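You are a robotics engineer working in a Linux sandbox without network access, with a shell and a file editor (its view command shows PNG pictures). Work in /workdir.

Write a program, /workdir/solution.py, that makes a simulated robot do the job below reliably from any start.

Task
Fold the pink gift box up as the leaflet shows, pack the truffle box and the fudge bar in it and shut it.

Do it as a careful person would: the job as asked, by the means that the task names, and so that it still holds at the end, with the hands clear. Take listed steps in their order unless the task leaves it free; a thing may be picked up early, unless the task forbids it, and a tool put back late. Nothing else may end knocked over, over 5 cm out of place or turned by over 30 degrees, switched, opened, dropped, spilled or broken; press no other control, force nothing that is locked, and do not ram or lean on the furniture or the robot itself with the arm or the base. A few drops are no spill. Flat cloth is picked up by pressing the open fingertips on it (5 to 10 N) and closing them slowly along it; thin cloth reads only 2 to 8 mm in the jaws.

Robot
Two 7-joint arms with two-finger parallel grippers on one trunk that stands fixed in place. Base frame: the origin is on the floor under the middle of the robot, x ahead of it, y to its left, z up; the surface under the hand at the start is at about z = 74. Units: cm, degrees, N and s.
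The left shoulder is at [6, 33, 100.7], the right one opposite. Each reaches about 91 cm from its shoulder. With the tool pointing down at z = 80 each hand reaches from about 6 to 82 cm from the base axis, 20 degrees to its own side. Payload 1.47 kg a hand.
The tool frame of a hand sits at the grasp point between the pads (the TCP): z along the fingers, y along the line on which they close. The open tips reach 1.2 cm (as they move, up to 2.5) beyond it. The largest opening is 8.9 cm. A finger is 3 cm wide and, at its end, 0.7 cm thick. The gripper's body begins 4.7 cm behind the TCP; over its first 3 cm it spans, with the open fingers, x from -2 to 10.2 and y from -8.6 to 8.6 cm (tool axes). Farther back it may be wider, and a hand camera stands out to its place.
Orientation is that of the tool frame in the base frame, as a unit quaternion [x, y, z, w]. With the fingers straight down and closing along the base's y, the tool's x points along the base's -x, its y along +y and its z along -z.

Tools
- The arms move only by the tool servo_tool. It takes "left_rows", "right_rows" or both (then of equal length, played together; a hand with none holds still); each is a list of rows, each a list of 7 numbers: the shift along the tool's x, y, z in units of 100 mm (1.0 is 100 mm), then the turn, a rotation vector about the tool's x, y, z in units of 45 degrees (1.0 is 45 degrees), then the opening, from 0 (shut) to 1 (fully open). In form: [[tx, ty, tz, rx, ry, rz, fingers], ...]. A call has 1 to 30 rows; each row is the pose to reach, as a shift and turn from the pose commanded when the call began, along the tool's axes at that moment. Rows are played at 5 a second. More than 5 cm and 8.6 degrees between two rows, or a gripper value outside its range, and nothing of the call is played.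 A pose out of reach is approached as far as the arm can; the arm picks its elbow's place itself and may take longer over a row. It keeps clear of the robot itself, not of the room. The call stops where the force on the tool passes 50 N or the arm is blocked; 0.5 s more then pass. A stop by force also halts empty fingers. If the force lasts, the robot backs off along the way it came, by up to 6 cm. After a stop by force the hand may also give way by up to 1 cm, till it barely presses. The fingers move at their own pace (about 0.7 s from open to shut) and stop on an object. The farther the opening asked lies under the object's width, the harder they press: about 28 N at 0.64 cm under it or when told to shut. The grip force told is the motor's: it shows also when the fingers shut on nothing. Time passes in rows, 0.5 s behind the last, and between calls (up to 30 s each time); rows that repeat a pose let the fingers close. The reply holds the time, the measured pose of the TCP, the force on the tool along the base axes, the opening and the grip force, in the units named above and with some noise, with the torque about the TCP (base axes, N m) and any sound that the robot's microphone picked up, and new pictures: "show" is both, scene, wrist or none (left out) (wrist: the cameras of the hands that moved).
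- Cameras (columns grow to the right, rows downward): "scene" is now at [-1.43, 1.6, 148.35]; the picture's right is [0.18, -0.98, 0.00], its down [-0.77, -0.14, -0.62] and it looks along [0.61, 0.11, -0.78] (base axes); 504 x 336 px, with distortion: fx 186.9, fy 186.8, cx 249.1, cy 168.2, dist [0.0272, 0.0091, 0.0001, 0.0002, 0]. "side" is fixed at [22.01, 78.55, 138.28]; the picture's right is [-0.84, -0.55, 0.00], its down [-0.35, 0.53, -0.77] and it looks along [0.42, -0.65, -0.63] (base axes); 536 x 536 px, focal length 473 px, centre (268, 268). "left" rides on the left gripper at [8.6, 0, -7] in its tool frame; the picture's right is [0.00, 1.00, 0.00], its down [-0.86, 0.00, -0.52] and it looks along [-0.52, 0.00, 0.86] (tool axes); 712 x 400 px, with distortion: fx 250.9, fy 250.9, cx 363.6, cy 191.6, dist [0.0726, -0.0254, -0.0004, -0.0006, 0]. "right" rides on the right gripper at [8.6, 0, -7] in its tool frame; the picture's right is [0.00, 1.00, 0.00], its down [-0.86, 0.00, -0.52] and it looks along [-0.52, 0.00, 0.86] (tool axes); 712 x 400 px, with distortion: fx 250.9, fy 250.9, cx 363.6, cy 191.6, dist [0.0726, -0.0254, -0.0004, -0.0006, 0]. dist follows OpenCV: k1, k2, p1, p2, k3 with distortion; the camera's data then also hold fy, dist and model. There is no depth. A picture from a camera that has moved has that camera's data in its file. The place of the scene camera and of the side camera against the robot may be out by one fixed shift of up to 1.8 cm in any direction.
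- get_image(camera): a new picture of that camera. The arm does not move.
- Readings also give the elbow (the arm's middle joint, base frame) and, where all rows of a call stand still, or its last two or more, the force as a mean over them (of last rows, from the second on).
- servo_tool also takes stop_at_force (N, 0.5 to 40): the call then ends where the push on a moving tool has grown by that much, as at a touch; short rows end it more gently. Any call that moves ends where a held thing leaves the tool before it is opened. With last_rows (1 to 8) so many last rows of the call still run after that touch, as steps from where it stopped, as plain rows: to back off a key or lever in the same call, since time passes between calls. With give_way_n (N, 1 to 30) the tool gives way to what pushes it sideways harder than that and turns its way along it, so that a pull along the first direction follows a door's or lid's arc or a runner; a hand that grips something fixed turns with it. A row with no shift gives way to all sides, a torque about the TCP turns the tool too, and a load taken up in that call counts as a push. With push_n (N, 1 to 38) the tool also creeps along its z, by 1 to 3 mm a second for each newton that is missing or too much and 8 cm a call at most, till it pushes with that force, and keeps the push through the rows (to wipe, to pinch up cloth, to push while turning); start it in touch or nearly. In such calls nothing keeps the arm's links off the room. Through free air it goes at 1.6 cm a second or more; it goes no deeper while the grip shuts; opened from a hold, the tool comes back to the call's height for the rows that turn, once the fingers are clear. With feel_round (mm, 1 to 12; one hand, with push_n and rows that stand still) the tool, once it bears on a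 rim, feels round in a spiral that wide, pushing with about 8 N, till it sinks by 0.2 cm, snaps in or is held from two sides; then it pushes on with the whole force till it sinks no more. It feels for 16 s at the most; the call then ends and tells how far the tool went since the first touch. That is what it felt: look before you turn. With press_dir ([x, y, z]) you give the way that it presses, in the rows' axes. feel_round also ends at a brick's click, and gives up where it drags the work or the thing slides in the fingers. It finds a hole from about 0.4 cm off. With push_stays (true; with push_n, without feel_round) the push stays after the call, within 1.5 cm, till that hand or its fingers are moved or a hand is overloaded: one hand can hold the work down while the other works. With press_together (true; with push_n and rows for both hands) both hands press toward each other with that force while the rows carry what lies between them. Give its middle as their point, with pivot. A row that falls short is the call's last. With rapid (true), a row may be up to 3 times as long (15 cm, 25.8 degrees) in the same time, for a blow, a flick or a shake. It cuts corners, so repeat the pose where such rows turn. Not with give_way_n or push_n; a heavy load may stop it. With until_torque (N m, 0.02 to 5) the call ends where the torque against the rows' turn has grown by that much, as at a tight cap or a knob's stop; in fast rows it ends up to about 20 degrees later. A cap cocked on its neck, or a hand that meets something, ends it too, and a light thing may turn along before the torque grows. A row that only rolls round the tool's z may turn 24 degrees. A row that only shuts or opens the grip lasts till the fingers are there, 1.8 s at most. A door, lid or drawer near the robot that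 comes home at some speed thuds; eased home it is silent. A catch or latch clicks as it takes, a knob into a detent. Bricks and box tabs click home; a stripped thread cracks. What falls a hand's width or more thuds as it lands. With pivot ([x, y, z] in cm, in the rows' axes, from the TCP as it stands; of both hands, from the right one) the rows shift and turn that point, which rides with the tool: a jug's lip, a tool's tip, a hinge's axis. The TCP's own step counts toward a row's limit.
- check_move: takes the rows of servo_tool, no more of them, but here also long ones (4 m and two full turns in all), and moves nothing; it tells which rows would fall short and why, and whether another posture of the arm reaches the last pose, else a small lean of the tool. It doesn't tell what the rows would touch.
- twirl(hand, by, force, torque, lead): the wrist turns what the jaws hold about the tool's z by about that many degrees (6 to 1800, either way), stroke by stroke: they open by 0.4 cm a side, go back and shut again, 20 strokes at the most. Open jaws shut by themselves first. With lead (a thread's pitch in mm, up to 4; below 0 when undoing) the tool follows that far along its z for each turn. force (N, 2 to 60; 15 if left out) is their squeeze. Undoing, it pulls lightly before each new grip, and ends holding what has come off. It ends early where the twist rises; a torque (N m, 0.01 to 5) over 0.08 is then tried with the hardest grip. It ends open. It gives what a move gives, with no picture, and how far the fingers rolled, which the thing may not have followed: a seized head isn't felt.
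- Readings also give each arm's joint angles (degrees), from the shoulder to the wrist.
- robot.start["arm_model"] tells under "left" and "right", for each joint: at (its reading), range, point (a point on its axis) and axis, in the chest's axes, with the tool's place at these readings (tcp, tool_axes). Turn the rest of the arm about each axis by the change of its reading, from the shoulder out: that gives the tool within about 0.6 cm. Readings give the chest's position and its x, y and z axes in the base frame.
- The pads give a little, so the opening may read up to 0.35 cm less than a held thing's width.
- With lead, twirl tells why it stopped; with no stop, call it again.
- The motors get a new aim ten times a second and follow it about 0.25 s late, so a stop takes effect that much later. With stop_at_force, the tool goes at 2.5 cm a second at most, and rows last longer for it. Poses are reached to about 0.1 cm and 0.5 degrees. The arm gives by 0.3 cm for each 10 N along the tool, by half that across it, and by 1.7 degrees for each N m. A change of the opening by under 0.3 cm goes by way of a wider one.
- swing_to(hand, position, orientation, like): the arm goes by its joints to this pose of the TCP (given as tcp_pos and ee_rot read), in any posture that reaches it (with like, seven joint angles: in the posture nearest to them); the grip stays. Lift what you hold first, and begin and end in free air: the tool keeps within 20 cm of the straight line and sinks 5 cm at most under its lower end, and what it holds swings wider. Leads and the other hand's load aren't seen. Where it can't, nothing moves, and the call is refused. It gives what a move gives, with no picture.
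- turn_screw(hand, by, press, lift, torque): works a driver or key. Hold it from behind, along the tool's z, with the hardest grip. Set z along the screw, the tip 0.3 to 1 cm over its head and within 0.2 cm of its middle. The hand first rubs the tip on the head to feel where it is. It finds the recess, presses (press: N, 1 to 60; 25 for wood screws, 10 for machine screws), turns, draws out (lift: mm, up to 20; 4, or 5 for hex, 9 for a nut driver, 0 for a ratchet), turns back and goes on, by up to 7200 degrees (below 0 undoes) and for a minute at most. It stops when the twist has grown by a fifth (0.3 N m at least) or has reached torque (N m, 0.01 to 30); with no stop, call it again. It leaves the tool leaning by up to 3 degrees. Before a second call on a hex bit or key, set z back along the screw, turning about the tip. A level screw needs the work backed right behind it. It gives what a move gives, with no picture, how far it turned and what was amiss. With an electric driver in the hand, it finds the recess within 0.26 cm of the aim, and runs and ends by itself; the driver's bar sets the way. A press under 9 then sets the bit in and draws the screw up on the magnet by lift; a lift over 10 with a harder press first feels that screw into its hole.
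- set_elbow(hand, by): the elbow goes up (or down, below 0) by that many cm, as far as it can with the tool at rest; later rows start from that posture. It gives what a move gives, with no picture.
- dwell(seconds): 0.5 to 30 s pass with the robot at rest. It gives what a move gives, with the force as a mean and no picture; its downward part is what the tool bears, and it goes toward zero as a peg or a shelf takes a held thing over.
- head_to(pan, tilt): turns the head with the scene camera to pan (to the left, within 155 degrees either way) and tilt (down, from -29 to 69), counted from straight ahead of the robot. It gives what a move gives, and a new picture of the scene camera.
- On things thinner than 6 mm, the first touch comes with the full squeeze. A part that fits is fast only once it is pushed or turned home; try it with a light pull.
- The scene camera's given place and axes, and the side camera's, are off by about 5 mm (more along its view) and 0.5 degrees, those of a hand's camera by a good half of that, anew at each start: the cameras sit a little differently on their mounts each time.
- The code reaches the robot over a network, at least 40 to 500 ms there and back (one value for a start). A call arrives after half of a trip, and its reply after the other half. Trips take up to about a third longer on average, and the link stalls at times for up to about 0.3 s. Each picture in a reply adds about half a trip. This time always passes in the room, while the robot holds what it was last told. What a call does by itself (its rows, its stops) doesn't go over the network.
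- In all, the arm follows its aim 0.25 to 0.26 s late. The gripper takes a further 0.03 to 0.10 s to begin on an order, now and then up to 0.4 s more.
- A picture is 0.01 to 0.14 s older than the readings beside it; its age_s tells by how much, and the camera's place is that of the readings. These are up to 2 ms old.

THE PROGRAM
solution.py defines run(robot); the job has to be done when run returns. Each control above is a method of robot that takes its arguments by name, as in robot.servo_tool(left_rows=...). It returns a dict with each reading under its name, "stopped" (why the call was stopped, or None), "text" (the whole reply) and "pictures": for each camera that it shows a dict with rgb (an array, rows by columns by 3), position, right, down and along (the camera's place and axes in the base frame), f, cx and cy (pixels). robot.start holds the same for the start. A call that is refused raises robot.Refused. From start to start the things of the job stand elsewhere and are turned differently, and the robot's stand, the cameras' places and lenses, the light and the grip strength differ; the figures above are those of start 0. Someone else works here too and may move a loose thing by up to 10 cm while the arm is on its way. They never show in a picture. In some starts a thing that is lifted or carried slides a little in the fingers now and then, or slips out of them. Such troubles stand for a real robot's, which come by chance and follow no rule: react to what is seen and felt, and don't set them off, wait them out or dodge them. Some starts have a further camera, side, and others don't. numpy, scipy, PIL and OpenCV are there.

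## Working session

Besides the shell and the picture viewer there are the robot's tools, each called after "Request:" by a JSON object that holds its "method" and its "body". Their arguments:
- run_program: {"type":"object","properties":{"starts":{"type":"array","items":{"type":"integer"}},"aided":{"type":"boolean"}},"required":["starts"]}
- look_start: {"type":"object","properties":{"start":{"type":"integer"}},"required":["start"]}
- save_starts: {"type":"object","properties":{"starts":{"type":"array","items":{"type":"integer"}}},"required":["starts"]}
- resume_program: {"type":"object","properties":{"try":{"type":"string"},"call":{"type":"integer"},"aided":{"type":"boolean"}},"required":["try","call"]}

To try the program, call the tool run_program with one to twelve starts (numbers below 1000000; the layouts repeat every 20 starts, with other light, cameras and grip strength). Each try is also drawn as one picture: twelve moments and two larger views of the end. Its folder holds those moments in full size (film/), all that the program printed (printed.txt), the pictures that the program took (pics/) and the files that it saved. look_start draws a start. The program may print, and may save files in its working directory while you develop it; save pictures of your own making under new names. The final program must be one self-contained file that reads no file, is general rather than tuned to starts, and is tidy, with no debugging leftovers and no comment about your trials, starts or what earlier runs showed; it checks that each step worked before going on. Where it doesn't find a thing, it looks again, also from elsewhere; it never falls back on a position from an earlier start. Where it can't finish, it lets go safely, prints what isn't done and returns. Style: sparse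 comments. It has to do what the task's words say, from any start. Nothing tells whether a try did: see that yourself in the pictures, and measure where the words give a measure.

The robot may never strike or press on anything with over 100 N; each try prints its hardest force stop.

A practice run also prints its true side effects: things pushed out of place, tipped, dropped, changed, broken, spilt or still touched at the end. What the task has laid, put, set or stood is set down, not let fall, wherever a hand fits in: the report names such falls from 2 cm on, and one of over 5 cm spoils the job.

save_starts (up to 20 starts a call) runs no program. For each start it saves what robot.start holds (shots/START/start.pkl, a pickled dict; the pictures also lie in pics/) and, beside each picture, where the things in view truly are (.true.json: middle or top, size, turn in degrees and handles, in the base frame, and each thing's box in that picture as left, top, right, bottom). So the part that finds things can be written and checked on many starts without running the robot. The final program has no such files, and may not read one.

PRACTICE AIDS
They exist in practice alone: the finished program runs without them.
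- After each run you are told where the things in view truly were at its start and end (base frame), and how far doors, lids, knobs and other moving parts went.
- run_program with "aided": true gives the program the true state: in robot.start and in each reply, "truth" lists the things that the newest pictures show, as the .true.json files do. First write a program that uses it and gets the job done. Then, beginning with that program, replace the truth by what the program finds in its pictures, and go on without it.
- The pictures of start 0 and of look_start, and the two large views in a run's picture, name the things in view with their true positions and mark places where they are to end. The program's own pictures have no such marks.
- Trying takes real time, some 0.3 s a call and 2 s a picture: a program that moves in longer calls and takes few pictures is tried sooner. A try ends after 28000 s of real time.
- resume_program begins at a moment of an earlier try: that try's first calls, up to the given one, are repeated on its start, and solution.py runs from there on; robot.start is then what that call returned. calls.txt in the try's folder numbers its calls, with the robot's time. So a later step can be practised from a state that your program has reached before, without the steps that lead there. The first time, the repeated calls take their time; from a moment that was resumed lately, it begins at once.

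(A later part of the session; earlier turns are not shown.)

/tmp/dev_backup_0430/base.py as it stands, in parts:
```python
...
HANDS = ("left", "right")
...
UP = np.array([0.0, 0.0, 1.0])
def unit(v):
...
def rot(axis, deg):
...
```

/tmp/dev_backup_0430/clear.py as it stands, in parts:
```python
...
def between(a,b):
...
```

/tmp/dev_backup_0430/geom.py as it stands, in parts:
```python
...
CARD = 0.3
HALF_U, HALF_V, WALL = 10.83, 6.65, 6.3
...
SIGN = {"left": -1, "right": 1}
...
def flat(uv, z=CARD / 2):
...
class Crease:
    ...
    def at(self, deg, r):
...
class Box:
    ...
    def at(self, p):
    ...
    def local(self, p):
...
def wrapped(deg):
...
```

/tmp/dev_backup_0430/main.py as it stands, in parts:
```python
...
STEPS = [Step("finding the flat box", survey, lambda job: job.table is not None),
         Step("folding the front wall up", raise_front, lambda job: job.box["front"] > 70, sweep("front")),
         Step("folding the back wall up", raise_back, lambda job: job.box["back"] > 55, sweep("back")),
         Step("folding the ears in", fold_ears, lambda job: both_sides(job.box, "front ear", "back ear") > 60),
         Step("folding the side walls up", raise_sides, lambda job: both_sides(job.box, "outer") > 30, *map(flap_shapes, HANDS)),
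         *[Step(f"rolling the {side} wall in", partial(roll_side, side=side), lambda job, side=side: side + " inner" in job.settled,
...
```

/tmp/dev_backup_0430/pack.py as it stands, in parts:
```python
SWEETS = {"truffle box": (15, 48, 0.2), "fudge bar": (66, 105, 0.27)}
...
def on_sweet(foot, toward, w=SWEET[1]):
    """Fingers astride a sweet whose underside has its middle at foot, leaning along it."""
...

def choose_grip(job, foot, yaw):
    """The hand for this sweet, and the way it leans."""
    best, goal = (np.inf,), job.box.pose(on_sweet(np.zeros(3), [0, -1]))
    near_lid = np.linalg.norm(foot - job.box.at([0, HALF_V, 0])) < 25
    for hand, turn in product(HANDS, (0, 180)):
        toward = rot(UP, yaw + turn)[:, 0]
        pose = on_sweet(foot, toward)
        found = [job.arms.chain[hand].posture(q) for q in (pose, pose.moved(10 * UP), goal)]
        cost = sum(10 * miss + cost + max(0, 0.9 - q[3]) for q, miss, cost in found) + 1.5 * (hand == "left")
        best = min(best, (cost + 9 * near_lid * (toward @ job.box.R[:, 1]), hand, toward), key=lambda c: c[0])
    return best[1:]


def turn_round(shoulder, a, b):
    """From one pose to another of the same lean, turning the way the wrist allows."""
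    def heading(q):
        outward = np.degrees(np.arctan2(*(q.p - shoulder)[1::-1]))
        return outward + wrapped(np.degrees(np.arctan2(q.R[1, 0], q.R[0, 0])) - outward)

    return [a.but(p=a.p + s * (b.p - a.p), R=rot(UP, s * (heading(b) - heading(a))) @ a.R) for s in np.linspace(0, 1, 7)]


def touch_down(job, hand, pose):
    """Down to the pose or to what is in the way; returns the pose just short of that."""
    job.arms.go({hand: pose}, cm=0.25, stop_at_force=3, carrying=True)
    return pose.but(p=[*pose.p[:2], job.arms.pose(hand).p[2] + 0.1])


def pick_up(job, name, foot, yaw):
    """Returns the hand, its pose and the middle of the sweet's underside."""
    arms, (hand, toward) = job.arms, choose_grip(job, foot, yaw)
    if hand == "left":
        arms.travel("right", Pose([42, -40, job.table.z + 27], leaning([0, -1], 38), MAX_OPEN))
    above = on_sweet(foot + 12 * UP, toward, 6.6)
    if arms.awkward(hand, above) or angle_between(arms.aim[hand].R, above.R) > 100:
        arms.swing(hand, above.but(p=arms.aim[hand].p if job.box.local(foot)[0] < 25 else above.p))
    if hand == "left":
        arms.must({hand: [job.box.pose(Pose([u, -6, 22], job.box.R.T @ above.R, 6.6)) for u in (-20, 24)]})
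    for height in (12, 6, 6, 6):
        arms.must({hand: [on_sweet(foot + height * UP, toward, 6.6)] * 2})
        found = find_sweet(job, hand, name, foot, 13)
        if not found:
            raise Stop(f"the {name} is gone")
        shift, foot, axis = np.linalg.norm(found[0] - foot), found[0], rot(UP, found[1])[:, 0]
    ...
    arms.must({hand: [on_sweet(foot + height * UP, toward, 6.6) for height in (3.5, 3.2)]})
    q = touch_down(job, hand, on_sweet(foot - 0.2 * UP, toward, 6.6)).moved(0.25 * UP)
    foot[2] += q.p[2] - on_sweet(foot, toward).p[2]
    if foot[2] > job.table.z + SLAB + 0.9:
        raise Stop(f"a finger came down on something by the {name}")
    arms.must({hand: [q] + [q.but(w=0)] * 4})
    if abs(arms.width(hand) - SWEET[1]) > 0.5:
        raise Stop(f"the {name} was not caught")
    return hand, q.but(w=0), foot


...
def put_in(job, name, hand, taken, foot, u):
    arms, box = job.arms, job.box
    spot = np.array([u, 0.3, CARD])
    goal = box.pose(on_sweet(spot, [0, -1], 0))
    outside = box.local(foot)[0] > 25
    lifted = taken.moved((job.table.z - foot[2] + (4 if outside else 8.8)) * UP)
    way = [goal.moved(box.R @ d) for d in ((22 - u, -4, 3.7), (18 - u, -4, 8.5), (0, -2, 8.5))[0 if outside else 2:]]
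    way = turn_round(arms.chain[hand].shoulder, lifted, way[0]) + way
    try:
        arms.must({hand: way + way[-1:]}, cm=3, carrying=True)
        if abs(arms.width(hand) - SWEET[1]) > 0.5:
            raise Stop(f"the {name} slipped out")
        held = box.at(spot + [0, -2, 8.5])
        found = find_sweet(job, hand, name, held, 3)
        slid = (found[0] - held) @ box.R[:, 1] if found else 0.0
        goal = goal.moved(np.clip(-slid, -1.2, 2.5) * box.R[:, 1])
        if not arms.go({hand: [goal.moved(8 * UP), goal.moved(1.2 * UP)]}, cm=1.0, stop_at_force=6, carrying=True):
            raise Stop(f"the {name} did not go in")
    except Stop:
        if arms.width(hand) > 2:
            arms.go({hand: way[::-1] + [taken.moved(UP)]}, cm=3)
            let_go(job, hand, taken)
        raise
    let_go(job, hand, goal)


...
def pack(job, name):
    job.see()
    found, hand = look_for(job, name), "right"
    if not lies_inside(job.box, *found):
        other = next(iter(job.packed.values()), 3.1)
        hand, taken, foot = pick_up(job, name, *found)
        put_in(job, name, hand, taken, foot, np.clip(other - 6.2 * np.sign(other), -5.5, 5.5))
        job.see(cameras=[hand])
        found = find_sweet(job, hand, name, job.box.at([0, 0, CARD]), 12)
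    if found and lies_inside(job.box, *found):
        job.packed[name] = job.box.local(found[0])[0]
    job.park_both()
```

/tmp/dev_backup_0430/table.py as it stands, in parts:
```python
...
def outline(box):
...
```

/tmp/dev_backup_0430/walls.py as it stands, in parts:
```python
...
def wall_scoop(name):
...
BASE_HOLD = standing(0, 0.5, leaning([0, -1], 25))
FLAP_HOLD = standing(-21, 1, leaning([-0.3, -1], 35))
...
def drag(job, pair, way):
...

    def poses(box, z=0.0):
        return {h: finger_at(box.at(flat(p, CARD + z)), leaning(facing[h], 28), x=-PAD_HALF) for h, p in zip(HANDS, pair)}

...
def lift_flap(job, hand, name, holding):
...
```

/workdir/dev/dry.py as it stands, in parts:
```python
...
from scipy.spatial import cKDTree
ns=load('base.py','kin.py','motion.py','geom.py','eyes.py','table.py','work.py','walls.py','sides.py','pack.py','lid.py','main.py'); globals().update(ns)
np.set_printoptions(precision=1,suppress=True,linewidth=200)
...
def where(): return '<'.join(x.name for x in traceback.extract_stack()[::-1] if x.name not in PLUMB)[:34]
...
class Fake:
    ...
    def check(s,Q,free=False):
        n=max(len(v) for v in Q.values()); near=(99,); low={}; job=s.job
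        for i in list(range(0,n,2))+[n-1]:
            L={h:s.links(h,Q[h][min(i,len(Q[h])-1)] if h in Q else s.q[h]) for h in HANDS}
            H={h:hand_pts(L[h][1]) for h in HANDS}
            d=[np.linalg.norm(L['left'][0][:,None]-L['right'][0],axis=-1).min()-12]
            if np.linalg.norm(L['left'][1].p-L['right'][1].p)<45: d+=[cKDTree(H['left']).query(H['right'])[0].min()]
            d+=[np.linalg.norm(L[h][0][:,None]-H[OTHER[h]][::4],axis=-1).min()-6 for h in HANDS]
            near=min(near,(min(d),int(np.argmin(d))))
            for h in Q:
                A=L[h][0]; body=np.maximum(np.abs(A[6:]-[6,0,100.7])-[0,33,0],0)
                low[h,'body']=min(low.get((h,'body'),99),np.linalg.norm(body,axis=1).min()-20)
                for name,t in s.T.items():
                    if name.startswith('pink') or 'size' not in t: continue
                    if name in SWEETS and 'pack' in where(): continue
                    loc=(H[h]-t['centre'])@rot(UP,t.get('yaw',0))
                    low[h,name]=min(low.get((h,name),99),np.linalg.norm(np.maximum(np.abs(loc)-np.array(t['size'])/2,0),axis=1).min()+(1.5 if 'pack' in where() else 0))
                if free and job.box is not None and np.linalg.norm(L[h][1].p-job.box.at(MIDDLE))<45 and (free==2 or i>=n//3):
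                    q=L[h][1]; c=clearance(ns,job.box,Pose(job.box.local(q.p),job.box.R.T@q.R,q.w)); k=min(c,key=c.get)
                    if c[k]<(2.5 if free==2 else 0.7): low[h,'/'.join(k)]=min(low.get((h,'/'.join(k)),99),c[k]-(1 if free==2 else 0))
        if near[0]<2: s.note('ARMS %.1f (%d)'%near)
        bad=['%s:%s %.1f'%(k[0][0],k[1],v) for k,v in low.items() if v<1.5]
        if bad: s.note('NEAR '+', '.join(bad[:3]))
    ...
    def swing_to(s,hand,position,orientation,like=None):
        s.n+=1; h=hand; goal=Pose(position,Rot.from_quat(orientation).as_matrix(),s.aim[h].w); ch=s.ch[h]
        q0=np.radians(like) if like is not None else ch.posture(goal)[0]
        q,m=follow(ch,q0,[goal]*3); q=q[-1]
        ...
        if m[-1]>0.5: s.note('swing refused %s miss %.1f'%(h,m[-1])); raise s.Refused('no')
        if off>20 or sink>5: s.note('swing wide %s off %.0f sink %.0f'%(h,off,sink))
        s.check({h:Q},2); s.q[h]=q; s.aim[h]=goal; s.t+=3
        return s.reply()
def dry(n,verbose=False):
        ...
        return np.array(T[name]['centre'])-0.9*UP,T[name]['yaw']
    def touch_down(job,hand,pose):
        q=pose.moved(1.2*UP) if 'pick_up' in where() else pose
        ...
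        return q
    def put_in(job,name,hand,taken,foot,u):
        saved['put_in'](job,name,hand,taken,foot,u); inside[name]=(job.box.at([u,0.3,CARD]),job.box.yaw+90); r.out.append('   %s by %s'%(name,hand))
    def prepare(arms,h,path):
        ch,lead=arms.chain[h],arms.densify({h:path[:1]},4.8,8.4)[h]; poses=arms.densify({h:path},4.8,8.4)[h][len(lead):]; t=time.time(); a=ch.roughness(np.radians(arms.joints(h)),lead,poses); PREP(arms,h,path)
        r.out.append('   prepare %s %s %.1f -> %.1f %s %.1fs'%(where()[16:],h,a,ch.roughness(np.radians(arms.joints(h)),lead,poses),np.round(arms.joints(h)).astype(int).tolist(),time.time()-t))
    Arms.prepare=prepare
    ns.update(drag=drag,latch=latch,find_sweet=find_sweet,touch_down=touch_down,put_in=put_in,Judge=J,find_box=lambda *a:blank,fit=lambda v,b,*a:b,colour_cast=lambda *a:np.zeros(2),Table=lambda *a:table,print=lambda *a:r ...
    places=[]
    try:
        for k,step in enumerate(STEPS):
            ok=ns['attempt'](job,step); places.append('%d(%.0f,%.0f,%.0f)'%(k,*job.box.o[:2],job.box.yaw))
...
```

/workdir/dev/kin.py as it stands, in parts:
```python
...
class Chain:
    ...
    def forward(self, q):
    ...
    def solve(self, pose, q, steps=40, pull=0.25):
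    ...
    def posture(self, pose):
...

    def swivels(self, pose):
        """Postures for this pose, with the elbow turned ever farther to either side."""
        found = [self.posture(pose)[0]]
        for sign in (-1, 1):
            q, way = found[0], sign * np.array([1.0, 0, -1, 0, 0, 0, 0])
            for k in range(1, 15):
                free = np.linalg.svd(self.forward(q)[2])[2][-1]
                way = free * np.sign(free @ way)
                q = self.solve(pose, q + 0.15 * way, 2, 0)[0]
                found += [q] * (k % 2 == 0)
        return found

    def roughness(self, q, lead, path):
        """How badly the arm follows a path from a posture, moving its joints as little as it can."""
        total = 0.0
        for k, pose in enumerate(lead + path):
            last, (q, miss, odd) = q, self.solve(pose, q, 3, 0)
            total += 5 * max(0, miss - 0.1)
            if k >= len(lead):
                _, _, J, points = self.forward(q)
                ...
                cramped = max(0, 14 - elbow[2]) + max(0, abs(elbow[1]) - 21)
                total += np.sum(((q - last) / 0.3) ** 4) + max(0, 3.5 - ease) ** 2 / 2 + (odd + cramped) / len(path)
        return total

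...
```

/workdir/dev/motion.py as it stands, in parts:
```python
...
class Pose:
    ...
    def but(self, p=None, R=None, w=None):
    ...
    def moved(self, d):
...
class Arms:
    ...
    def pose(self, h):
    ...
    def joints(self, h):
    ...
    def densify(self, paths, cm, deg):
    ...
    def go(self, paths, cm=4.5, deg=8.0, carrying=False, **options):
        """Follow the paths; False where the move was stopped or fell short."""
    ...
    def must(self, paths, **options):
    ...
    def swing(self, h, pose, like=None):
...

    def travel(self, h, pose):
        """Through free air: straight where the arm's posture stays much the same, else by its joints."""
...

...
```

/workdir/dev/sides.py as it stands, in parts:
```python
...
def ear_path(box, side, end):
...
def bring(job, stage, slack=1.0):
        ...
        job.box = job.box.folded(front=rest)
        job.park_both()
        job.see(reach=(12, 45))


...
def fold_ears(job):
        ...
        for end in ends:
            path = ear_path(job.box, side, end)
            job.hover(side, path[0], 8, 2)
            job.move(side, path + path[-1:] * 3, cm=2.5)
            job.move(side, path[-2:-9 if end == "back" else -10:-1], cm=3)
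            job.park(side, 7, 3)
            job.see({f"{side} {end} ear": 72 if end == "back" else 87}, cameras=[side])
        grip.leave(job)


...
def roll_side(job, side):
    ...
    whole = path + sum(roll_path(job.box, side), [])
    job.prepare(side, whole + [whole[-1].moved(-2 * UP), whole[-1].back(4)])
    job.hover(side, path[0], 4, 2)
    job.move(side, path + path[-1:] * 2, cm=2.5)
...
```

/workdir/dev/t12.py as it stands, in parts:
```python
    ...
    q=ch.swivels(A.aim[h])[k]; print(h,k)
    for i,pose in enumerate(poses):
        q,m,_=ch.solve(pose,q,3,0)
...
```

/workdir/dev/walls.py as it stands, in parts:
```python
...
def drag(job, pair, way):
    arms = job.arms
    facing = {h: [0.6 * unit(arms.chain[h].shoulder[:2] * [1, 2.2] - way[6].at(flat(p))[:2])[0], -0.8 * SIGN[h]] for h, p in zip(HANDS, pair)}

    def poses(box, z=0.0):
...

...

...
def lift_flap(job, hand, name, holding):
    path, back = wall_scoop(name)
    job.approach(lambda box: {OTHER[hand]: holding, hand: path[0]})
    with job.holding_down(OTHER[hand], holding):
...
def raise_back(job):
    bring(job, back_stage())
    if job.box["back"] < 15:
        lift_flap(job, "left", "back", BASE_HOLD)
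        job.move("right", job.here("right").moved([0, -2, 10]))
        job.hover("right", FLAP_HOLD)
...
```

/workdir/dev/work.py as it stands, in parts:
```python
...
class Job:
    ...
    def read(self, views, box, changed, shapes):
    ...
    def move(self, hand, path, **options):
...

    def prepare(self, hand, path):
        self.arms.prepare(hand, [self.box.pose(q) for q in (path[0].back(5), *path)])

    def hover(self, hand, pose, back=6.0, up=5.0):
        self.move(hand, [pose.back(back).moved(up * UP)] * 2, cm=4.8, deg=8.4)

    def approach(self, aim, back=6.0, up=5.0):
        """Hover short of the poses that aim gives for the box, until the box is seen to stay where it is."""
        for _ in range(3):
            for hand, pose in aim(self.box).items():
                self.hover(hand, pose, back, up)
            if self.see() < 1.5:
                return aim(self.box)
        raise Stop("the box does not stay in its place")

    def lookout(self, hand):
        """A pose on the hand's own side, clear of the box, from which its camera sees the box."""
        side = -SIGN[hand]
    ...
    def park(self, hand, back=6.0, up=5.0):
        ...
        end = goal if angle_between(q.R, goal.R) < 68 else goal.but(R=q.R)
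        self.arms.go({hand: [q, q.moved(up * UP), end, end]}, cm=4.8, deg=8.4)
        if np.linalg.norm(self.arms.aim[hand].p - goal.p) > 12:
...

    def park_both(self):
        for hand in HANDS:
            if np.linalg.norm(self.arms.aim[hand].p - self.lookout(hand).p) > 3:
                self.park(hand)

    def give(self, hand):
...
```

```bash
cd /workdir/dev; python3 - <<'EOF'
s=open('work.py').read()
old=s[s.index("    def prepare"):s.index("    def approach")]
new='''    def prepare(self, hand, path):
        """With the hand at its lookout, get the arm ready for a path and for the way back."""
        if self.parked(hand):
            way = [self.box.pose(q) for q in (path[0].back(5), *path, path[-1].back(5))]
            self.arms.prepare(hand, way, [way[-1].but(p=self.lookout(hand).p)])

    def way(self, a, b):
        """From one pose in the room to another, over the lid if that stands in between."""
        rim = self.box.at(outline(self.box))
        gaps = np.linalg.norm(np.linspace(a.p, b.p, 12)[:, None] - rim[rim[:, 2] > self.box.o[2] + 13], axis=-1).min(1, initial=99)
        over = [q.but(p=[*q.p[:2], rim[:, 2].max() + 9]) for q in (a, b)]
        return over * bool(gaps.min() < min(7, gaps[0] - 2, gaps[-1] - 2)) + [b, b]

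    def hover(self, hand, pose, back=6.0, up=5.0):
        self.arms.must({hand: self.way(self.arms.aim[hand], self.box.pose(pose.back(back).moved(up * UP)))}, cm=4.8, deg=8.4)

'''
s=s.replace(old,new)
s=s.replace("""        self.arms.go({hand: [q, q.moved(up * UP), end, end]}, cm=4.8, deg=8.4)""","""        self.arms.go({hand: [q, q.moved(up * UP), *self.way(q.moved(up * UP), end)]}, cm=4.8, deg=8.4)""")
s=s.replace("""    def park_both(self):
        for hand in HANDS:
            if np.linalg.norm(self.arms.aim[hand].p - self.lookout(hand).p) > 3:
                self.park(hand)
""","""    def parked(self, hand):
        return np.linalg.norm(self.arms.aim[hand].p - self.lookout(hand).p) < 4

    def park_both(self):
        for hand in HANDS:
            if not self.parked(hand):
                self.park(hand)
""")
open('work.py','w').write(s)

s=open('motion.py').read()
old=s[s.index("    def prepare"):s.index("    def travel")]
new='''    def prepare(self, h, path, after=()):
        """In free air, turn the elbow to where the path can be followed smoothly."""
        counts = [len(self.densify({h: part}, 4.8, 8.4)[h]) for part in (path[:1], path)]
        rate = partial(self.chain[h].roughness, poses=self.densify({h: [*path, *after]}, 4.8, 8.4)[h], work=range(*counts))
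        now = rate(np.radians(self.joints(h)))
        if now > 5:
            cost, q = min(((rate(q), q) for q in self.chain[h].swivels(self.aim[h])), key=lambda c: c[0])
            if cost < 0.7 * now - 1:
                self.swing(h, self.aim[h], q)

'''
s=s.replace(old,new)
open('motion.py','w').write(s)

s=open('kin.py').read()
s=s.replace("def roughness(self, q, lead, path):","def roughness(self, q, poses, work):")
s=s.replace("How badly the arm follows a path from a posture, moving its joints as little as it can.","How badly the arm follows poses from a posture, moving its joints as little as it can; work indexes those in touch.")
s=s.replace("enumerate(lead + path)","enumerate(poses)").replace("if k >= len(lead):","if k in work:").replace("/ len(path)\n        return total","/ len(work)\n        return total + odd / 2")
open('kin.py','w').write(s)

s=open('walls.py').read()
s=s.replace("""    facing = {h: [0.6 * unit(arms.chain[h].shoulder[:2] * [1, 2.2] - way[6].at(flat(p))[:2])[0], -0.8 * SIGN[h]] for h, p in zip(HANDS, pair)}
""","""    far = {h: max(np.linalg.norm((b.at(flat(p)) - arms.chain[h].shoulder)[:2]) for b in way) for h, p in zip(HANDS, pair)}
    facing = {h: [-np.interp(far[h], [45, 64, 75], [0.1, 0.6, 2.0]), -0.8 * SIGN[h]] for h in HANDS}
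""")
s=s.replace("""    path, back = wall_scoop(name)
    job.approach""","""    path, back = wall_scoop(name)
    job.approach""")
s=s.replace("""        job.park_both()
        lift_flap(job, "right", "front",""","""        job.park_both()
        job.prepare("right", sum(wall_scoop("front"), []) + path + back)
        lift_flap(job, "right", "front",""")
s=s.replace("""    if job.box["back"] < 15:
        lift_flap""","""    if job.box["back"] < 15:
        job.prepare("right", [BASE_HOLD, BASE_HOLD.moved([0, -2, 10]), FLAP_HOLD.back(6).moved(5 * UP), FLAP_HOLD])
        lift_flap""")
open('walls.py','w').write(s)

s=open('sides.py').read()
s=s.replace("""    job.prepare(side, whole + [whole[-1].moved(-2 * UP), whole[-1].back(4)])
""","""    job.prepare(side, whole + [whole[-1].moved(-2 * UP), whole[-1].back(4)])
""")
s=s.replace("""            path = ear_path(job.box, side, end)
            job.hover(side, path[0], 8, 2)
            job.move(side, path + path[-1:] * 3, cm=2.5)
            job.move(side, path[-2:-9 if end == "back" else -10:-1], cm=3)
""","""            path = ear_path(job.box, side, end)
            back = path[-2:-9 if end == "back" else -10:-1]
            job.prepare(side, path + back)
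            job.hover(side, path[0], 8, 2)
            job.move(side, path + path[-1:] * 3, cm=2.5)
            job.move(side, back, cm=3)
""")
open('sides.py','w').write(s)

s=open('pack.py').read()
old=s[s.index("def choose_grip"):s.index("def touch_down")]
new='''def turn_round(shoulder, a, b):
    """From one pose to another of the same lean, turning the way the wrist allows."""
    def heading(q):
        outward = np.degrees(np.arctan2(*(q.p - shoulder)[1::-1]))
        return outward + wrapped(np.degrees(np.arctan2(q.R[1, 0], q.R[0, 0])) - outward)

    return [a.but(p=a.p + s * (b.p - a.p), R=rot(UP, s * (heading(b) - heading(a))) @ a.R) for s in np.linspace(0, 1, 7)]


def way_in(job, hand, foot, toward, u):
    """From a sweet's place over the side wall to its place in the box."""
    box, outside = job.box, job.box.local(foot)[0] > 25
    goal = box.pose(on_sweet(np.array([u, 0.3, CARD]), [0, -1], 0))
    lifted = on_sweet(np.array([*foot[:2], box.o[2] + (4 if outside else 8.8)]), toward, 0)
    way = [goal.moved(box.R @ d) for d in ((22 - u, -4, 3.7), (18 - u, -4, 8.5), (0, -2, 8.5))[0 if outside else 2:]]
    return turn_round(job.arms.chain[hand].shoulder, lifted, way[0]) + way + [goal]


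def choose_grip(job, foot, yaw, u):
    """The hand for this sweet, and the way it leans."""
    best, near_lid = (np.inf,), np.linalg.norm(foot - job.box.at([0, HALF_V, 0])) < 25
    for hand, turn in product(HANDS, (0, 180)):
        toward = rot(UP, yaw + turn)[:, 0]
        poses = [on_sweet(foot, toward), on_sweet(foot + 10 * UP, toward), way_in(job, hand, foot, toward, u)[-2]]
        cost = sum(10 * miss + odd + 5 * max(0, 0.75 - q[3]) for q, miss, odd in map(job.arms.chain[hand].posture, poses))
        best = min(best, (cost + 1.5 * (hand == "left") + 9 * near_lid * (toward @ job.box.R[:, 1]), hand, toward), key=lambda c: c[0])
    return best[1:]


'''
s=s.replace(old,new)
s=s.replace('''def pick_up(job, name, foot, yaw):
    """Returns the hand, its pose and the middle of the sweet's underside."""
    arms, (hand, toward) = job.arms, choose_grip(job, foot, yaw)''','''def pick_up(job, name, foot, yaw, u):
    """Returns the hand, its pose and its way into the box."""
    arms, (hand, toward) = job.arms, choose_grip(job, foot, yaw, u)''')
s=s.replace('''    if hand == "left":
        arms.must({hand: [job.box.pose(Pose([u, -6, 22], job.box.R.T @ above.R, 6.6)) for u in (-20, 24)]})
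''','''    across = [above.but(p=job.box.at([a, -6, 22])) for a in (-20, 24) if hand == "left"]
    arms.prepare(hand, [*across, above, on_sweet(foot, toward), *way_in(job, hand, foot, toward, u)])
    arms.must({hand: across + [above]})
''')
s=s.replace("    return hand, q.but(w=0), foot\n","    return hand, q.but(w=0), way_in(job, hand, foot, toward, u)\n")
old=s[s.index("def put_in"):s.index("    try:\n        arms.must({hand: way")]
new='''def put_in(job, name, hand, taken, way, u):
    arms, box, (*way, goal) = job.arms, job.box, way
'''
s=s.replace(old,new)
s=s.replace("held = box.at(spot + [0, -2, 8.5])","held = box.at([u, 0.3 - 2, CARD + 8.5])")
s=s.replace('''        hand, taken, foot = pick_up(job, name, *found)
        put_in(job, name, hand, taken, foot, np.clip(other - 6.2 * np.sign(other), -5.5, 5.5))
''','''        u = np.clip(other - 6.2 * np.sign(other), -5.5, 5.5)
        hand, taken, way = pick_up(job, name, *found, u)
        put_in(job, name, hand, taken, way, u)
''')
open('pack.py','w').write(s)

s=open('dry.py').read()
old=s[s.index("    def prepare(arms"):s.index("    Arms.prepare=prepare")]
new='''    def prepare(arms,h,path,after=()):
        counts=[len(arms.densify({h:part},4.8,8.4)[h]) for part in (path[:1],path)]; rate=partial(arms.chain[h].roughness,poses=arms.densify({h:[*path,*after]},4.8,8.4)[h],work=range(*counts))
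        a=rate(np.radians(arms.joints(h))); PREP(arms,h,path,after); b=rate(np.radians(arms.joints(h)))
        if a!=b or b>5: r.out.append(('   ' if b<15 else '')+'prepare %s %s %.1f -> %.1f %s'%(where()[8:],h,a,b,np.round(arms.joints(h)).astype(int).tolist()))
'''
s=s.replace(old,new)
s=s.replace("if name in SWEETS and 'pack' in where(): continue","if name in SWEETS and ('pack' in where() or name in job.packed): continue")
s=s.replace("if off>20 or sink>5:","if off>20 or sink>12:").replace("if near[0]<2:","if near[0]<1.2:").replace("sig<2.5","sig<1.5").replace(".min()-20)",".min()-18)")
open('dry.py','w').write(s)
EOF
export OMP_NUM_THREADS=1; (python3 dry.py 7 0 2 6 -v > /tmp/d1.txt 2>&1 &) ;  python3 dry.py 9 13 19 1 -v > /tmp/d2.txt 2>&1; sleep 3; cat /tmp/d1.txt /tmp/d2.txt | cut -c1-130
```

```text
== 7 edge 28 t=642 calls 227 0(48,18,-86) 1(51,14,0) 3(49,20,-90) 9(51,13,-75)
      drag -> (51,14,0)
      prepare prepare<raise_back right 10.6 -> 5.9 [67, -6, -60, 134, 61, 60, -122]
   47 park<park_both<raise_back: NEAR r:body 1.4
      prepare prepare<roll_side right 14.7 -> 7.1 [89, -15, -69, 137, 59, 45, -115]
   125 park<roll_side: swing wide right off 21 sink 20
   125 park<roll_side: NEAR r:pad+/table -1.5
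      prepare prepare<roll_side left 207.4 -> 3.1 [-87, 22, 52, 110, 27, 89, -130]
      truffle box by right
      prepare pick_up<pack right 24.1 -> 8.1 [55, 20, -83, 108, 51, 94, -130]
      fudge bar by right
   176 park<park_both<pack: swing wide right off 20 sink 19
   176 park<park_both<pack: NEAR r:pad+/table -1.0
      prepare prepare<fold_wings<close_u left 37.5 -> 4.9 [-102, 36, 81, 119, 17, 75, -114]
      prepare prepare<fold_wings<close_u right 169.1 -> 8.6 [29, -3, -25, 134, 63, 64, -124]
== 0 edge 33 t=672 calls 236 0(54,31,-119) 1(54,17,0) 2(56,14,0) 3(48,18,-90) 9(51,13,-75)
      drag -> (50,25,-48)
      drag -> (54,17,0)
      prepare prepare<raise_back right 22.8 -> 3.6 [50, 9, -48, 123, 68, 71, -124]
      prepare prepare<roll_side right 13.1 -> 4.0 [-47, -13, 56, 138, 76, 69, -125]
      prepare prepare<roll_side left 204.3 -> 2.6 [-87, 17, 52, 115, 30, 89, -133]
      truffle box by right
      fudge bar by right
      prepare prepare<fold_wings<close_u left 35.1 -> 4.9 [-102, 36, 81, 119, 17, 75, -114]
      prepare prepare<fold_wings<close_u right 207.8 -> 8.6 [29, -3, -25, 134, 63, 64, -124]
== 2 edge 38 t=707 calls 252 0(57,12,-64) 1(57,6,-10) 2(60,0,-10) 3(52,18,-90) 9(51,13,-75)
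      drag -> (57,6,-10)
      prepare prepare<raise_back right 19.2 -> 7.0 [53, 31, -80, 117, 73, 103, -139]
   139 prepare<prepare<prepare<roll_side: r sig 0.9 [96, 0, -85, 131, 68, 61, -122]
      prepare prepare<roll_side right 19.0 -> 6.8 [96, 0, -85, 131, 68, 61, -122]
   149 park<roll_side: swing wide right off 21 sink 20
   149 park<roll_side: NEAR r:truffle box 0.0, r:marble slab 0.0, r:pad+/table -1.5
      prepare prepare<roll_side left 38.7 -> 4.9 [18, 36, -69, 104, 61, 117, -153]
   166 park<roll_side: swing wide left off 17 sink 17
   166 park<roll_side: NEAR l:pad-/table 0.5
   prepare pick_up<pack right 22.6 -> 22.6 [-5, 4, -14, 110, 37, 82, -120]
   177 put_in<put_in<pack: r sig 1.3 [55, 14, -13, 142, 53, -4, -40]
      truffle box by right
   183 park<park_both<pack: swing wide right off 16 sink 15
   prepare pick_up<pack right 211.3 -> 62.1 [48, -35, -51, 160, -62, 27, 46]
   193 pick_up<pack: r miss 0.8/0.0 [-4, 5, 0, 143, -145, -6, 140]
   196 put_in<put_in<pack: r sig 0.7 [47, 32, 7, 98, -42, 40, 82]
      fudge bar by right
      prepare prepare<fold_wings<close_u left 56.0 -> 4.9 [-102, 36, 81, 119, 17, 75, -114]
      prepare prepare<fold_wings<close_u right 95.8 -> 8.6 [29, -3, -25, 134, 63, 64, -124]
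== 6 edge 38 t=719 calls 255 0(63,29,25) 1(55,17,6) 2(56,17,0) 3(52,16,-90) 9(51,13,-75)
      drag -> (55,17,15)
      drag -> (55,17,6)
      prepare prepare<raise_back right 23.8 -> 3.0 [-64, 27, 81, 126, 41, 43, -107]
   75 park<park_both<raise_back: swing wide right off 14 sink 13
      prepare prepare<fold_ears right 5.7 -> 0.9 [33, -1, -24, 131, 66, 62, -122]
      prepare prepare<roll_side right 25.1 -> 8.1 [-40, -1, 48, 131, 67, 63, -123]
      prepare prepare<roll_side left 39.8 -> 4.5 [22, 33, -70, 107, 60, 114, -151]
   169 park<roll_side: swing wide left off 17 sink 17
   169 park<roll_side: NEAR l:pad-/table 0.6
      prepare pick_up<pack left 45.7 -> 12.1 [-71, 18, 40, 111, 34, 88, -131]
      truffle box by left
      fudge bar by right
      prepare prepare<fold_wings<close_u left 31.5 -> 5.0 [-100, 45, 80, 113, 8, 77, -109]
      prepare prepare<fold_wings<close_u right 33.6 -> 8.6 [29, -3, -25, 134, 63, 64, -124]
== 9 edge 33 t=698 calls 249 0(57,33,-53) 1(49,22,0) 2(56,15,0) 3(43,33,-90) 9(53,18,-80)
      drag -> (49,22,0)
      prepare prepare<raise_back right 30.7 -> 3.3 [-68, 26, 81, 126, 41, 46, -108]
   59 park<park_both<raise_back: swing wide right off 14 sink 13
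      prepare prepare<fold_ears right 29.3 -> 3.5 [78, -4, -37, 136, 82, 37, -116]
      prepare prepare<roll_side right 16.5 -> 9.2 [102, -7, -60, 136, 79, 33, -115]
   140 latch<roll_side: NEAR r:body 0.8
   141 park<roll_side: NEAR r:body -0.3
   142 park<roll_side: swing wide right off 21 sink 20
   142 park<roll_side: NEAR r:pad+/table -1.1
      prepare prepare<roll_side left 9.9 -> 2.4 [-97, 37, 55, 94, 11, 101, -130]
   165 pick_up<pack: NEAR l:pad+/left wing 0.7, l:link+/tuck 0.4
      prepare pick_up<pack left 203.7 -> 14.9 [78, 39, -37, 90, 0, 40, 54]
      truffle box by left
      fudge bar by right
      prepare prepare<fold_wings<close_u left 256.1 -> 7.5 [11, 30, -58, 102, 57, 111, -149]
      prepare prepare<fold_wings<close_u right 20.4 -> 9.5 [35, 2, -24, 129, 68, 61, -121]
== 13 edge 20 t=657 calls 236 0(45,22,-9) 2(50,14,-0) 3(44,26,-90) 9(51,13,-75)
      prepare prepare<raise_front right 17.7 -> 3.2 [-25, -14, 43, 142, 79, 62, -122]
   26 park<park_both<raise_front: swing wide right off 26 sink 23
   26 park<park_both<raise_front: NEAR r:fudge bar 0.0, r:marble slab 0.0, r:pad+/table -5.7
      prepare prepare<raise_back right 42.5 -> 6.7 [-76, -21, 75, 134, 77, 82, -129]
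   48 hover<raise_back: NEAR r:body 0.8
   49 raise_back: NEAR r:body 0.6
   53 raise_back: NEAR r:body 0.9
   55 park<park_both<raise_back: NEAR r:body 0.4
   109 raise_sides: NEAR r:marble slab 1.5
   110 raise_sides: NEAR r:marble slab 1.3
   113 park<raise_sides: r miss 2.3/0.0 [-37, -20, 60, 141, 87, 64, -121]
      prepare prepare<roll_side right 18.5 -> 8.4 [-50, -31, 69, 141, 93, 76, -121]
   132 park<roll_side: NEAR r:body 0.7
      prepare prepare<roll_side left 18.2 -> 2.5 [-96, 25, 53, 108, 20, 95, -134]
      prepare pick_up<pack right 23.7 -> 9.5 [55, 20, -83, 108, 51, 94, -130]
      truffle box by right
   169 park<park_both<pack: swing wide right off 21 sink 20
   169 park<park_both<pack: NEAR r:pad+/table -1.4
      prepare pick_up<pack right 87.0 -> 9.6 [55, 20, -83, 108, 51, 94, -130]
      fudge bar by right
   185 park<park_both<pack: swing wide right off 21 sink 20
   185 park<park_both<pack: NEAR r:pad+/table -1.8
      prepare prepare<fold_wings<close_u left 24.1 -> 4.9 [-102, 36, 81, 119, 17, 75, -114]
      prepare prepare<fold_wings<close_u right 62.3 -> 8.6 [29, -3, -25, 134, 63, 64, -124]
== 19 edge 33 t=652 calls 229 0(52,15,-114) 1(56,14,-0) 3(52,16,-90) 9(51,13,-75)
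      drag -> (52,16,-48)
      drag -> (56,14,-0)
      prepare prepare<raise_back right 9.0 -> 3.6 [50, 9, -48, 123, 68, 71, -124]
      prepare prepare<roll_side right 16.0 -> 8.1 [-40, -1, 48, 131, 67, 63, -123]
      prepare prepare<roll_side left 39.0 -> 4.5 [22, 33, -70, 107, 60, 114, -151]
   145 park<roll_side: swing wide left off 17 sink 17
   145 park<roll_side: NEAR l:pad-/table 0.6
      truffle box by right
      fudge bar by right
      prepare prepare<fold_wings<close_u left 31.8 -> 5.0 [-100, 45, 80, 113, 8, 77, -109]
      prepare prepare<fold_wings<close_u right 33.6 -> 8.6 [29, -3, -25, 134, 63, 64, -124]
== 1 edge 27 t=675 calls 238 0(48,18,-156) 1(46,11,-13) 2(51,11,0) 3(51,16,-90) 9(51,13,-75)
      drag -> (46,16,-83)
   12 drag<drag<place_blank<raise_front: r miss 3.6/0.0 step j3 76 sig 1.3 [30, 20, 7, 131, -121, -3, 111]
      drag -> (46,11,-13)
   17 park<park_both<raise_front: swing wide right off 29 sink 6
      prepare prepare<raise_front right 47.3 -> 4.0 [-33, -15, 32, 143, 67, 74, -128]
   34 park<park_both<raise_front: swing wide right off 27 sink 21
   34 park<park_both<raise_front: NEAR r:pad+/table -5.1
      prepare prepare<raise_back right 30.3 -> 8.8 [-82, -15, 78, 132, 72, 81, -130]
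   63 park<park_both<raise_back: NEAR r:body 1.4
      prepare prepare<roll_side right 24.6 -> 6.1 [-52, -4, 59, 133, 69, 65, -124]
      prepare prepare<roll_side left 62.6 -> 4.5 [22, 31, -70, 109, 58, 113, -151]
   154 park<roll_side: swing wide left off 17 sink 17
   154 park<roll_side: NEAR l:pad-/table 0.5
      truffle box by right
      fudge bar by right
      prepare prepare<fold_wings<close_u left 33.3 -> 4.8 [-102, 42, 80, 115, 10, 78, -111]
      prepare prepare<fold_wings<close_u right 43.2 -> 8.6 [29, -3, -25, 134, 63, 64, -124]
```

```bash
cd /workdir/dev; python3 - <<'EOF'
s=open('motion.py').read()
old=s[s.index("        if now > 5:"):s.index("    def travel")]
new='''        if now > 25:
            cost, q = min(((rate(q) + 3 * far, q) for far, q in self.chain[h].swivels(self.aim[h])), key=lambda c: c[0])
            if cost < 0.6 * now:
                self.swing(h, self.aim[h], q)

'''
s=s.replace(old,new)
open('motion.py','w').write(s)
s=open('kin.py').read()
old=s[s.index("    def swivels"):s.index("    def roughness")]
new='''    def swivels(self, pose):
        """Postures for this pose with the elbow turned to either side, and how far the joints go for each."""
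        found = [(0.0, self.posture(pose)[0])]
        for sign in (-1, 1):
            q, way = found[0][1], sign * np.array([1.0, 0, -1, 0, 0, 0, 0])
            for k in range(1, 15):
                free = np.linalg.svd(self.forward(q)[2])[2][-1]
                way = free * np.sign(free @ way)
                q = self.solve(pose, q + 0.15 * way, 2, 0)[0]
                found += [(0.15 * k, q)] * (k % 2 == 0)
        return found

'''
s=s.replace(old,new)
open('kin.py','w').write(s)
s=open('pack.py').read()
s=s.replace("above.but(p=arms.aim[hand].p if job.box.local(foot)[0] < 25 else above.p))","above if hand == \"right\" and job.box.local(foot)[0] > 25 else above.but(p=arms.aim[hand].p))")
open('pack.py','w').write(s)
s=open('dry.py').read()
s=s.replace("if a!=b or b>5: r.out.append(('   ' if b<15 else '')","if a!=b or b>15: r.out.append(('   ' if b<30 else '')")
s=s.replace("        s.check({h:Q},2);","        s.check({h:Q},2) if sink<6 else None;").replace("if off>20 or sink>12:","if off>24:")
open('dry.py','w').write(s)
EOF
export OMP_NUM_THREADS=1; (python3 dry.py 0 1 2 3 4 5 6 7 8 9 -v > /tmp/d1.txt 2>&1 &) ; python3 dry.py 10 11 12 13 14 15 16 17 18 19 -v > /tmp/d2.txt 2>&1; sleep 15; cat /tmp/d1.txt /tmp/d2.txt | grep -v "^      " | cut -c1-130
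```

```text
== 0 edge 33 t=660 calls 230 0(54,31,-119) 1(54,17,0) 2(56,14,0) 3(48,18,-90) 9(51,13,-75)
   48 raise_back: r sig 1.0 [47, 30, 18, 116, 116, -2, -130]
   52 raise_back: r sig 1.2 [39, 29, 28, 118, 107, -5, -122]
== 1 edge 27 t=670 calls 236 0(48,18,-156) 1(46,11,-13) 2(51,11,0) 3(51,16,-90) 9(51,13,-75)
   12 drag<drag<place_blank<raise_front: r miss 3.6/0.0 step j3 76 sig 1.3 [30, 20, 7, 131, -121, -3, 111]
   17 park<park_both<raise_front: swing wide right off 29 sink 6
   34 park<park_both<raise_front: swing wide right off 26 sink 21
   63 park<park_both<raise_back: NEAR r:body 1.4
   129 roll_side: r sig 0.6 [71, 26, -24, 106, 153, -15, -96]
== 2 edge 38 t=690 calls 244 0(57,12,-64) 1(57,6,-10) 2(60,0,-10) 3(52,18,-90) 9(51,13,-75)
   135 roll_side: r sig 1.2 [10, 41, 57, 110, 85, -46, -49]
   169 put_in<put_in<pack: r sig 1.3 [55, 14, -13, 142, 53, -4, -40]
   prepare pick_up<pack right 211.3 -> 62.1 [48, -35, -51, 160, -62, 27, 46]
   185 pick_up<pack: r miss 0.8/0.0 [-4, 5, 0, 143, -145, -6, 140]
   188 put_in<put_in<pack: r sig 0.7 [47, 32, 7, 98, -42, 40, 82]
== 3 edge 33 t=644 calls 227 0(55,8,-75) 1(52,14,0) 2(56,14,0) 3(52,16,-90) 9(51,13,-75)
   48 raise_back: r sig 1.0 [47, 30, 18, 116, 116, -2, -130]
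   52 raise_back: r sig 1.2 [39, 28, 28, 118, 107, -5, -122]
   120 roll_side: r sig 1.1 [3, 43, 64, 115, 81, -49, -49]
== 4 edge 33 t=642 calls 226 0(52,18,-63) 1(52,14,-0) 2(56,14,-0) 3(51,16,-90) 9(51,13,-75)
   47 raise_back: r sig 1.1 [47, 30, 18, 116, 116, -2, -130]
   51 raise_back: r sig 1.2 [38, 29, 28, 118, 106, -6, -122]
   119 roll_side: r sig 0.5 [3, 41, 64, 117, 81, -49, -47]
== 5 edge 38 t=653 calls 229 0(58,23,-91) 1(57,13,-13) 2(61,12,0) 3(48,25,-90) 9(51,13,-75)
   46 raise_back: r sig 1.2 [31, 33, 29, 117, 96, -3, -118]
   50 raise_back: r sig 1.3 [32, 28, 28, 121, 82, -2, -103]
   106 raise_sides: NEAR r:marble slab 0.7
   107 raise_sides: NEAR r:marble slab 0.6
   122 roll_side: r sig 0.8 [59, 34, 6, 96, 120, -30, -63]
== 6 edge 38 t=706 calls 249 0(63,29,25) 1(55,17,6) 2(56,17,0) 3(52,16,-90) 9(51,13,-75)
   70 raise_back: r sig 1.3 [36, 32, 33, 120, 72, -10, -89]
   140 roll_side: r sig 1.5 [65, 26, -16, 107, 139, -16, -84]
== 7 edge 28 t=625 calls 219 0(48,18,-86) 1(51,14,0) 3(49,20,-90) 9(51,13,-75)
   45 park<park_both<raise_back: NEAR r:body 1.4
   113 roll_side: r sig 1.4 [74, 29, -20, 103, 143, -19, -82]
   163 put_in<put_in<pack: r sig 1.4 [108, 57, -67, 98, 40, 41, 35]
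== 8 edge 24 t=652 calls 229 0(44,17,-127) 1(48,8,0) 3(51,20,-90) 9(51,13,-75)
   8 drag<drag<place_blank<raise_front: r sig 0.8 [31, 22, 31, 133, 93, -6, -106]
   9 drag<drag<place_blank<raise_front: r sig 0.8 [33, 24, 16, 129, 66, 4, -87]
   11 drag<drag<place_blank<raise_front: NEAR r:body -0.6
   12 drag<drag<place_blank<raise_front: NEAR r:body -3.5
   13 drag<drag<place_blank<raise_front: NEAR r:body -3.4
   18 park<park_both<raise_front: swing wide right off 24 sink 20
   23 lift_flap<raise_front: NEAR r:marble slab 0.8
   24 lift_flap<raise_front: NEAR r:marble slab 0.8
   46 hover<raise_back: NEAR r:body -1.1
   47 raise_back: NEAR r:body -1.3
   51 raise_back: NEAR r:body -1.1
   53 park<park_both<raise_back: NEAR r:body -1.6
   105 raise_sides: NEAR r:marble slab 1.5
   106 raise_sides: NEAR r:marble slab 1.5
   121 roll_side: r sig 1.1 [62, 30, -6, 102, 130, -21, -73]
== 9 edge 33 t=682 calls 242 0(57,33,-53) 1(49,22,0) 2(56,15,0) 3(43,33,-90) 9(53,18,-80)
   138 latch<roll_side: NEAR r:body 0.8
   139 park<roll_side: NEAR r:body -0.3
== 10 edge 39 t=629 calls 220 0(54,20,-84) 1(59,9,-13) 2(62,10,0) 3(52,18,-90) 9(52,12,-75)
   116 roll_side: r sig 1.2 [10, 41, 57, 110, 85, -46, -49]
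== 11 edge 29 t=642 calls 231 0(48,10,-4) 2(52,14,-0) 3(50,19,-90) 9(51,13,-75)
   123 roll_side: r sig 1.0 [11, 42, 59, 112, 84, -49, -47]
== 12 edge 19 t=636 calls 228 0(43,18,8) 2(50,7,0) 3(52,16,-90) 9(51,13,-75)
   44 hover<raise_back: NEAR r:body 0.8
   45 raise_back: NEAR r:body 0.6
   49 raise_back: NEAR r:body 0.9
   53 park<park_both<raise_back: NEAR r:body 0.4
   121 roll_side: r sig 1.5 [65, 26, -16, 107, 140, -16, -84]
== 13 edge 20 t=632 calls 224 0(45,22,-9) 2(50,14,-0) 3(44,26,-90) 9(51,13,-75)
   44 hover<raise_back: NEAR r:body 0.8
   45 raise_back: NEAR r:body 0.6
   49 raise_back: NEAR r:body 0.9
   51 park<park_both<raise_back: NEAR r:body 0.4
   105 raise_sides: NEAR r:marble slab 1.5
   106 raise_sides: NEAR r:marble slab 1.3
   109 park<raise_sides: r miss 2.3/0.0 [-37, -20, 60, 141, 87, 64, -121]
   121 roll_side: r sig 1.1 [80, 34, -17, 96, 141, -26, -73]
   126 park<roll_side: NEAR r:body 0.7
   140 latch<roll_side: l sig 1.4 [-46, -22, 53, 165, 63, 17, -52]
== 14 edge 27 t=653 calls 228 0(46,27,-115) 1(51,14,-0) 3(48,25,-90) 9(51,13,-75)
   49 park<park_both<raise_back: NEAR r:body 1.4
   119 roll_side: r sig 0.8 [60, 34, 5, 96, 121, -30, -63]
   170 touch_down<pick_up<pack: r step j3 31 sig 1.4 [37, 12, -32, 141, -123, -2, 133]
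   172 put_in<put_in<pack: r step j7 38 [75, 39, -19, 88, -19, 42, 74]
== 15 edge 34 t=646 calls 227 0(48,7,-73) 1(53,14,0) 2(57,14,0) 3(52,16,-90) 9(51,13,-75)
   8 drag<drag<place_blank<raise_front: r step j5 38 [7, 15, 19, 140, -111, 6, 112]
   47 raise_back: r sig 1.3 [43, 31, 21, 116, 112, -2, -128]
   51 raise_back: r sig 0.9 [34, 30, 32, 118, 100, -7, -118]
   155 put_in<put_in<pack: r sig 1.4 [103, 57, -64, 95, 39, 41, 34]
== 16 edge 23 t=654 calls 231 0(39,12,-55) 1(49,14,-13) 2(50,14,0) 3(52,16,-90) 9(51,13,-75)
   8 drag<drag<place_blank<raise_front: r step j5 54 [-6, 18, 38, 141, -111, 10, 105]
   13 park<park_both<raise_front: swing wide right off 27 sink 22
   49 hover<raise_back: NEAR r:body 0.8
   50 raise_back: NEAR r:body 0.6
   54 raise_back: NEAR r:body 0.9
   56 park<park_both<raise_back: r miss 0.4/0.0 [-86, 46, 100, 141, 14, 35, -89]
   56 park<park_both<raise_back: NEAR r:body 0.4
   121 roll_side: r sig 1.1 [67, 26, -18, 105, 147, -16, -92]
   155 touch_down<pick_up<pack: r limit j7 [32, 50, -47, 92, 44, 85, -175]
   156 pick_up<pack: r limit j7 [32, 49, -47, 92, 44, 86, -175]
   157 put_in<put_in<pack: r limit j7 [119, 50, -77, 126, 56, 31, 9]
== 17 edge 23 t=622 calls 220 0(51,15,9) 1(50,14,-0) 3(49,24,-90) 9(51,13,-75)
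   37 hover<raise_back: NEAR r:body 0.8
   38 raise_back: NEAR r:body 0.6
   42 raise_back: NEAR r:body 0.9
   44 park<park_both<raise_back: NEAR r:body 0.4
   96 raise_sides: NEAR r:marble slab 1.3
   97 raise_sides: NEAR r:marble slab 1.2
   112 roll_side: r sig 0.8 [58, 33, 5, 97, 120, -29, -64]
== 18 edge 34 t=647 calls 229 0(55,12,-107) 1(56,14,-13) 2(57,14,0) 3(52,16,-90) 9(51,13,-75)
   7 drag<drag<place_blank<raise_front: r step j7 28 [62, 0, -17, 139, -37, 18, 56]
   47 raise_back: r sig 1.3 [43, 31, 21, 116, 112, -2, -128]
   51 raise_back: r sig 0.9 [34, 30, 32, 118, 100, -7, -118]
== 19 edge 33 t=639 calls 223 0(52,15,-114) 1(56,14,-0) 3(52,16,-90) 9(51,13,-75)
   116 roll_side: r sig 1.5 [65, 26, -16, 107, 140, -16, -84]
```

```bash
cd /workdir/dev; python3 - <<'EOF'
s=open('walls.py').read()
old=s[s.index("    far = {h: max(np.linalg.norm((b.at"):s.index("    def poses(box, z=0.0)")]
new='''    facing = {}
    for h, p in zip(HANDS, pair):
        tips = np.array([b.at(flat(p))[:2] for b in way])
        far = np.linalg.norm(tips - arms.chain[h].shoulder[:2], axis=1).max()
        facing[h] = [-min(np.interp(far, [50, 64, 75], [0, 0.6, 2.0]), np.interp(tips[:, 0].min(), [32, 45, 55], [0, 0.6, 2.0])), -0.8 * SIGN[h]]

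'''
s=s.replace(old,new)
open('walls.py','w').write(s)
s=open('dry.py').read()
s=s.replace("for k,step in enumerate(STEPS):","for k,step in enumerate(STEPS[:int(os.environ.get('N',99))]):")
open('dry.py','w').write(s)
EOF
export OMP_NUM_THREADS=1 N=2; (python3 dry.py 0 1 2 3 4 5 6 7 8 9 > /tmp/d1.txt 2>&1 &) ; python3 dry.py 10 11 12 13 14 15 16 17 18 19 > /tmp/d2.txt 2>&1; sleep 5; cat /tmp/d1.txt /tmp/d2.txt | grep -B1 -v == | grep -v "^--" | cut -c1-130; ./mk
```

```text
== 1 edge 27 t=109 calls 33 0(48,18,-156) 1(46,11,-13)
   8 drag<drag<place_blank<raise_front: r sig 1.4 [29, 22, 25, 133, 81, -2, -96]
   9 drag<drag<place_blank<raise_front: r sig 1.4 [35, 41, -1, 100, 45, 20, -71]
   32 park<park_both<raise_front: swing wide right off 26 sink 21
== 8 edge 24 t=102 calls 30 0(44,17,-127) 1(48,8,0)
   21 lift_flap<raise_front: NEAR r:marble slab 0.8
   22 lift_flap<raise_front: NEAR r:marble slab 0.8
== 9 edge 33 t=26 calls 13 0(57,33,-53)
   7 drag<drag<place_blank<raise_front: l miss 2.1/2.1 [-25, 60, 13, 44, 16, 70, -82]
   8 drag<drag<place_blank<raise_front: swing refused left miss 1.1
   9 drag<drag<place_blank<raise_front: swing refused left miss 1.1
   10 drag<drag<place_blank<raise_front: l miss 2.1/1.7 [-26, 64, 17, 39, 12, 72, -80]
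   >> folding the front wall up: the left hand was held up
   12 park<draw_back: l miss 1.2/0.0 [-65, 47, 32, 67, 20, 105, -125]
== 18 edge 34 t=85 calls 26 0(55,12,-107) 1(56,14,-13)
   8 drag<drag<place_blank<raise_front: r sig 1.3 [29, 22, 23, 132, 83, -2, -96]
   9 drag<drag<place_blank<raise_front: r sig 1.4 [33, 56, -7, 73, 40, 33, -62]
```

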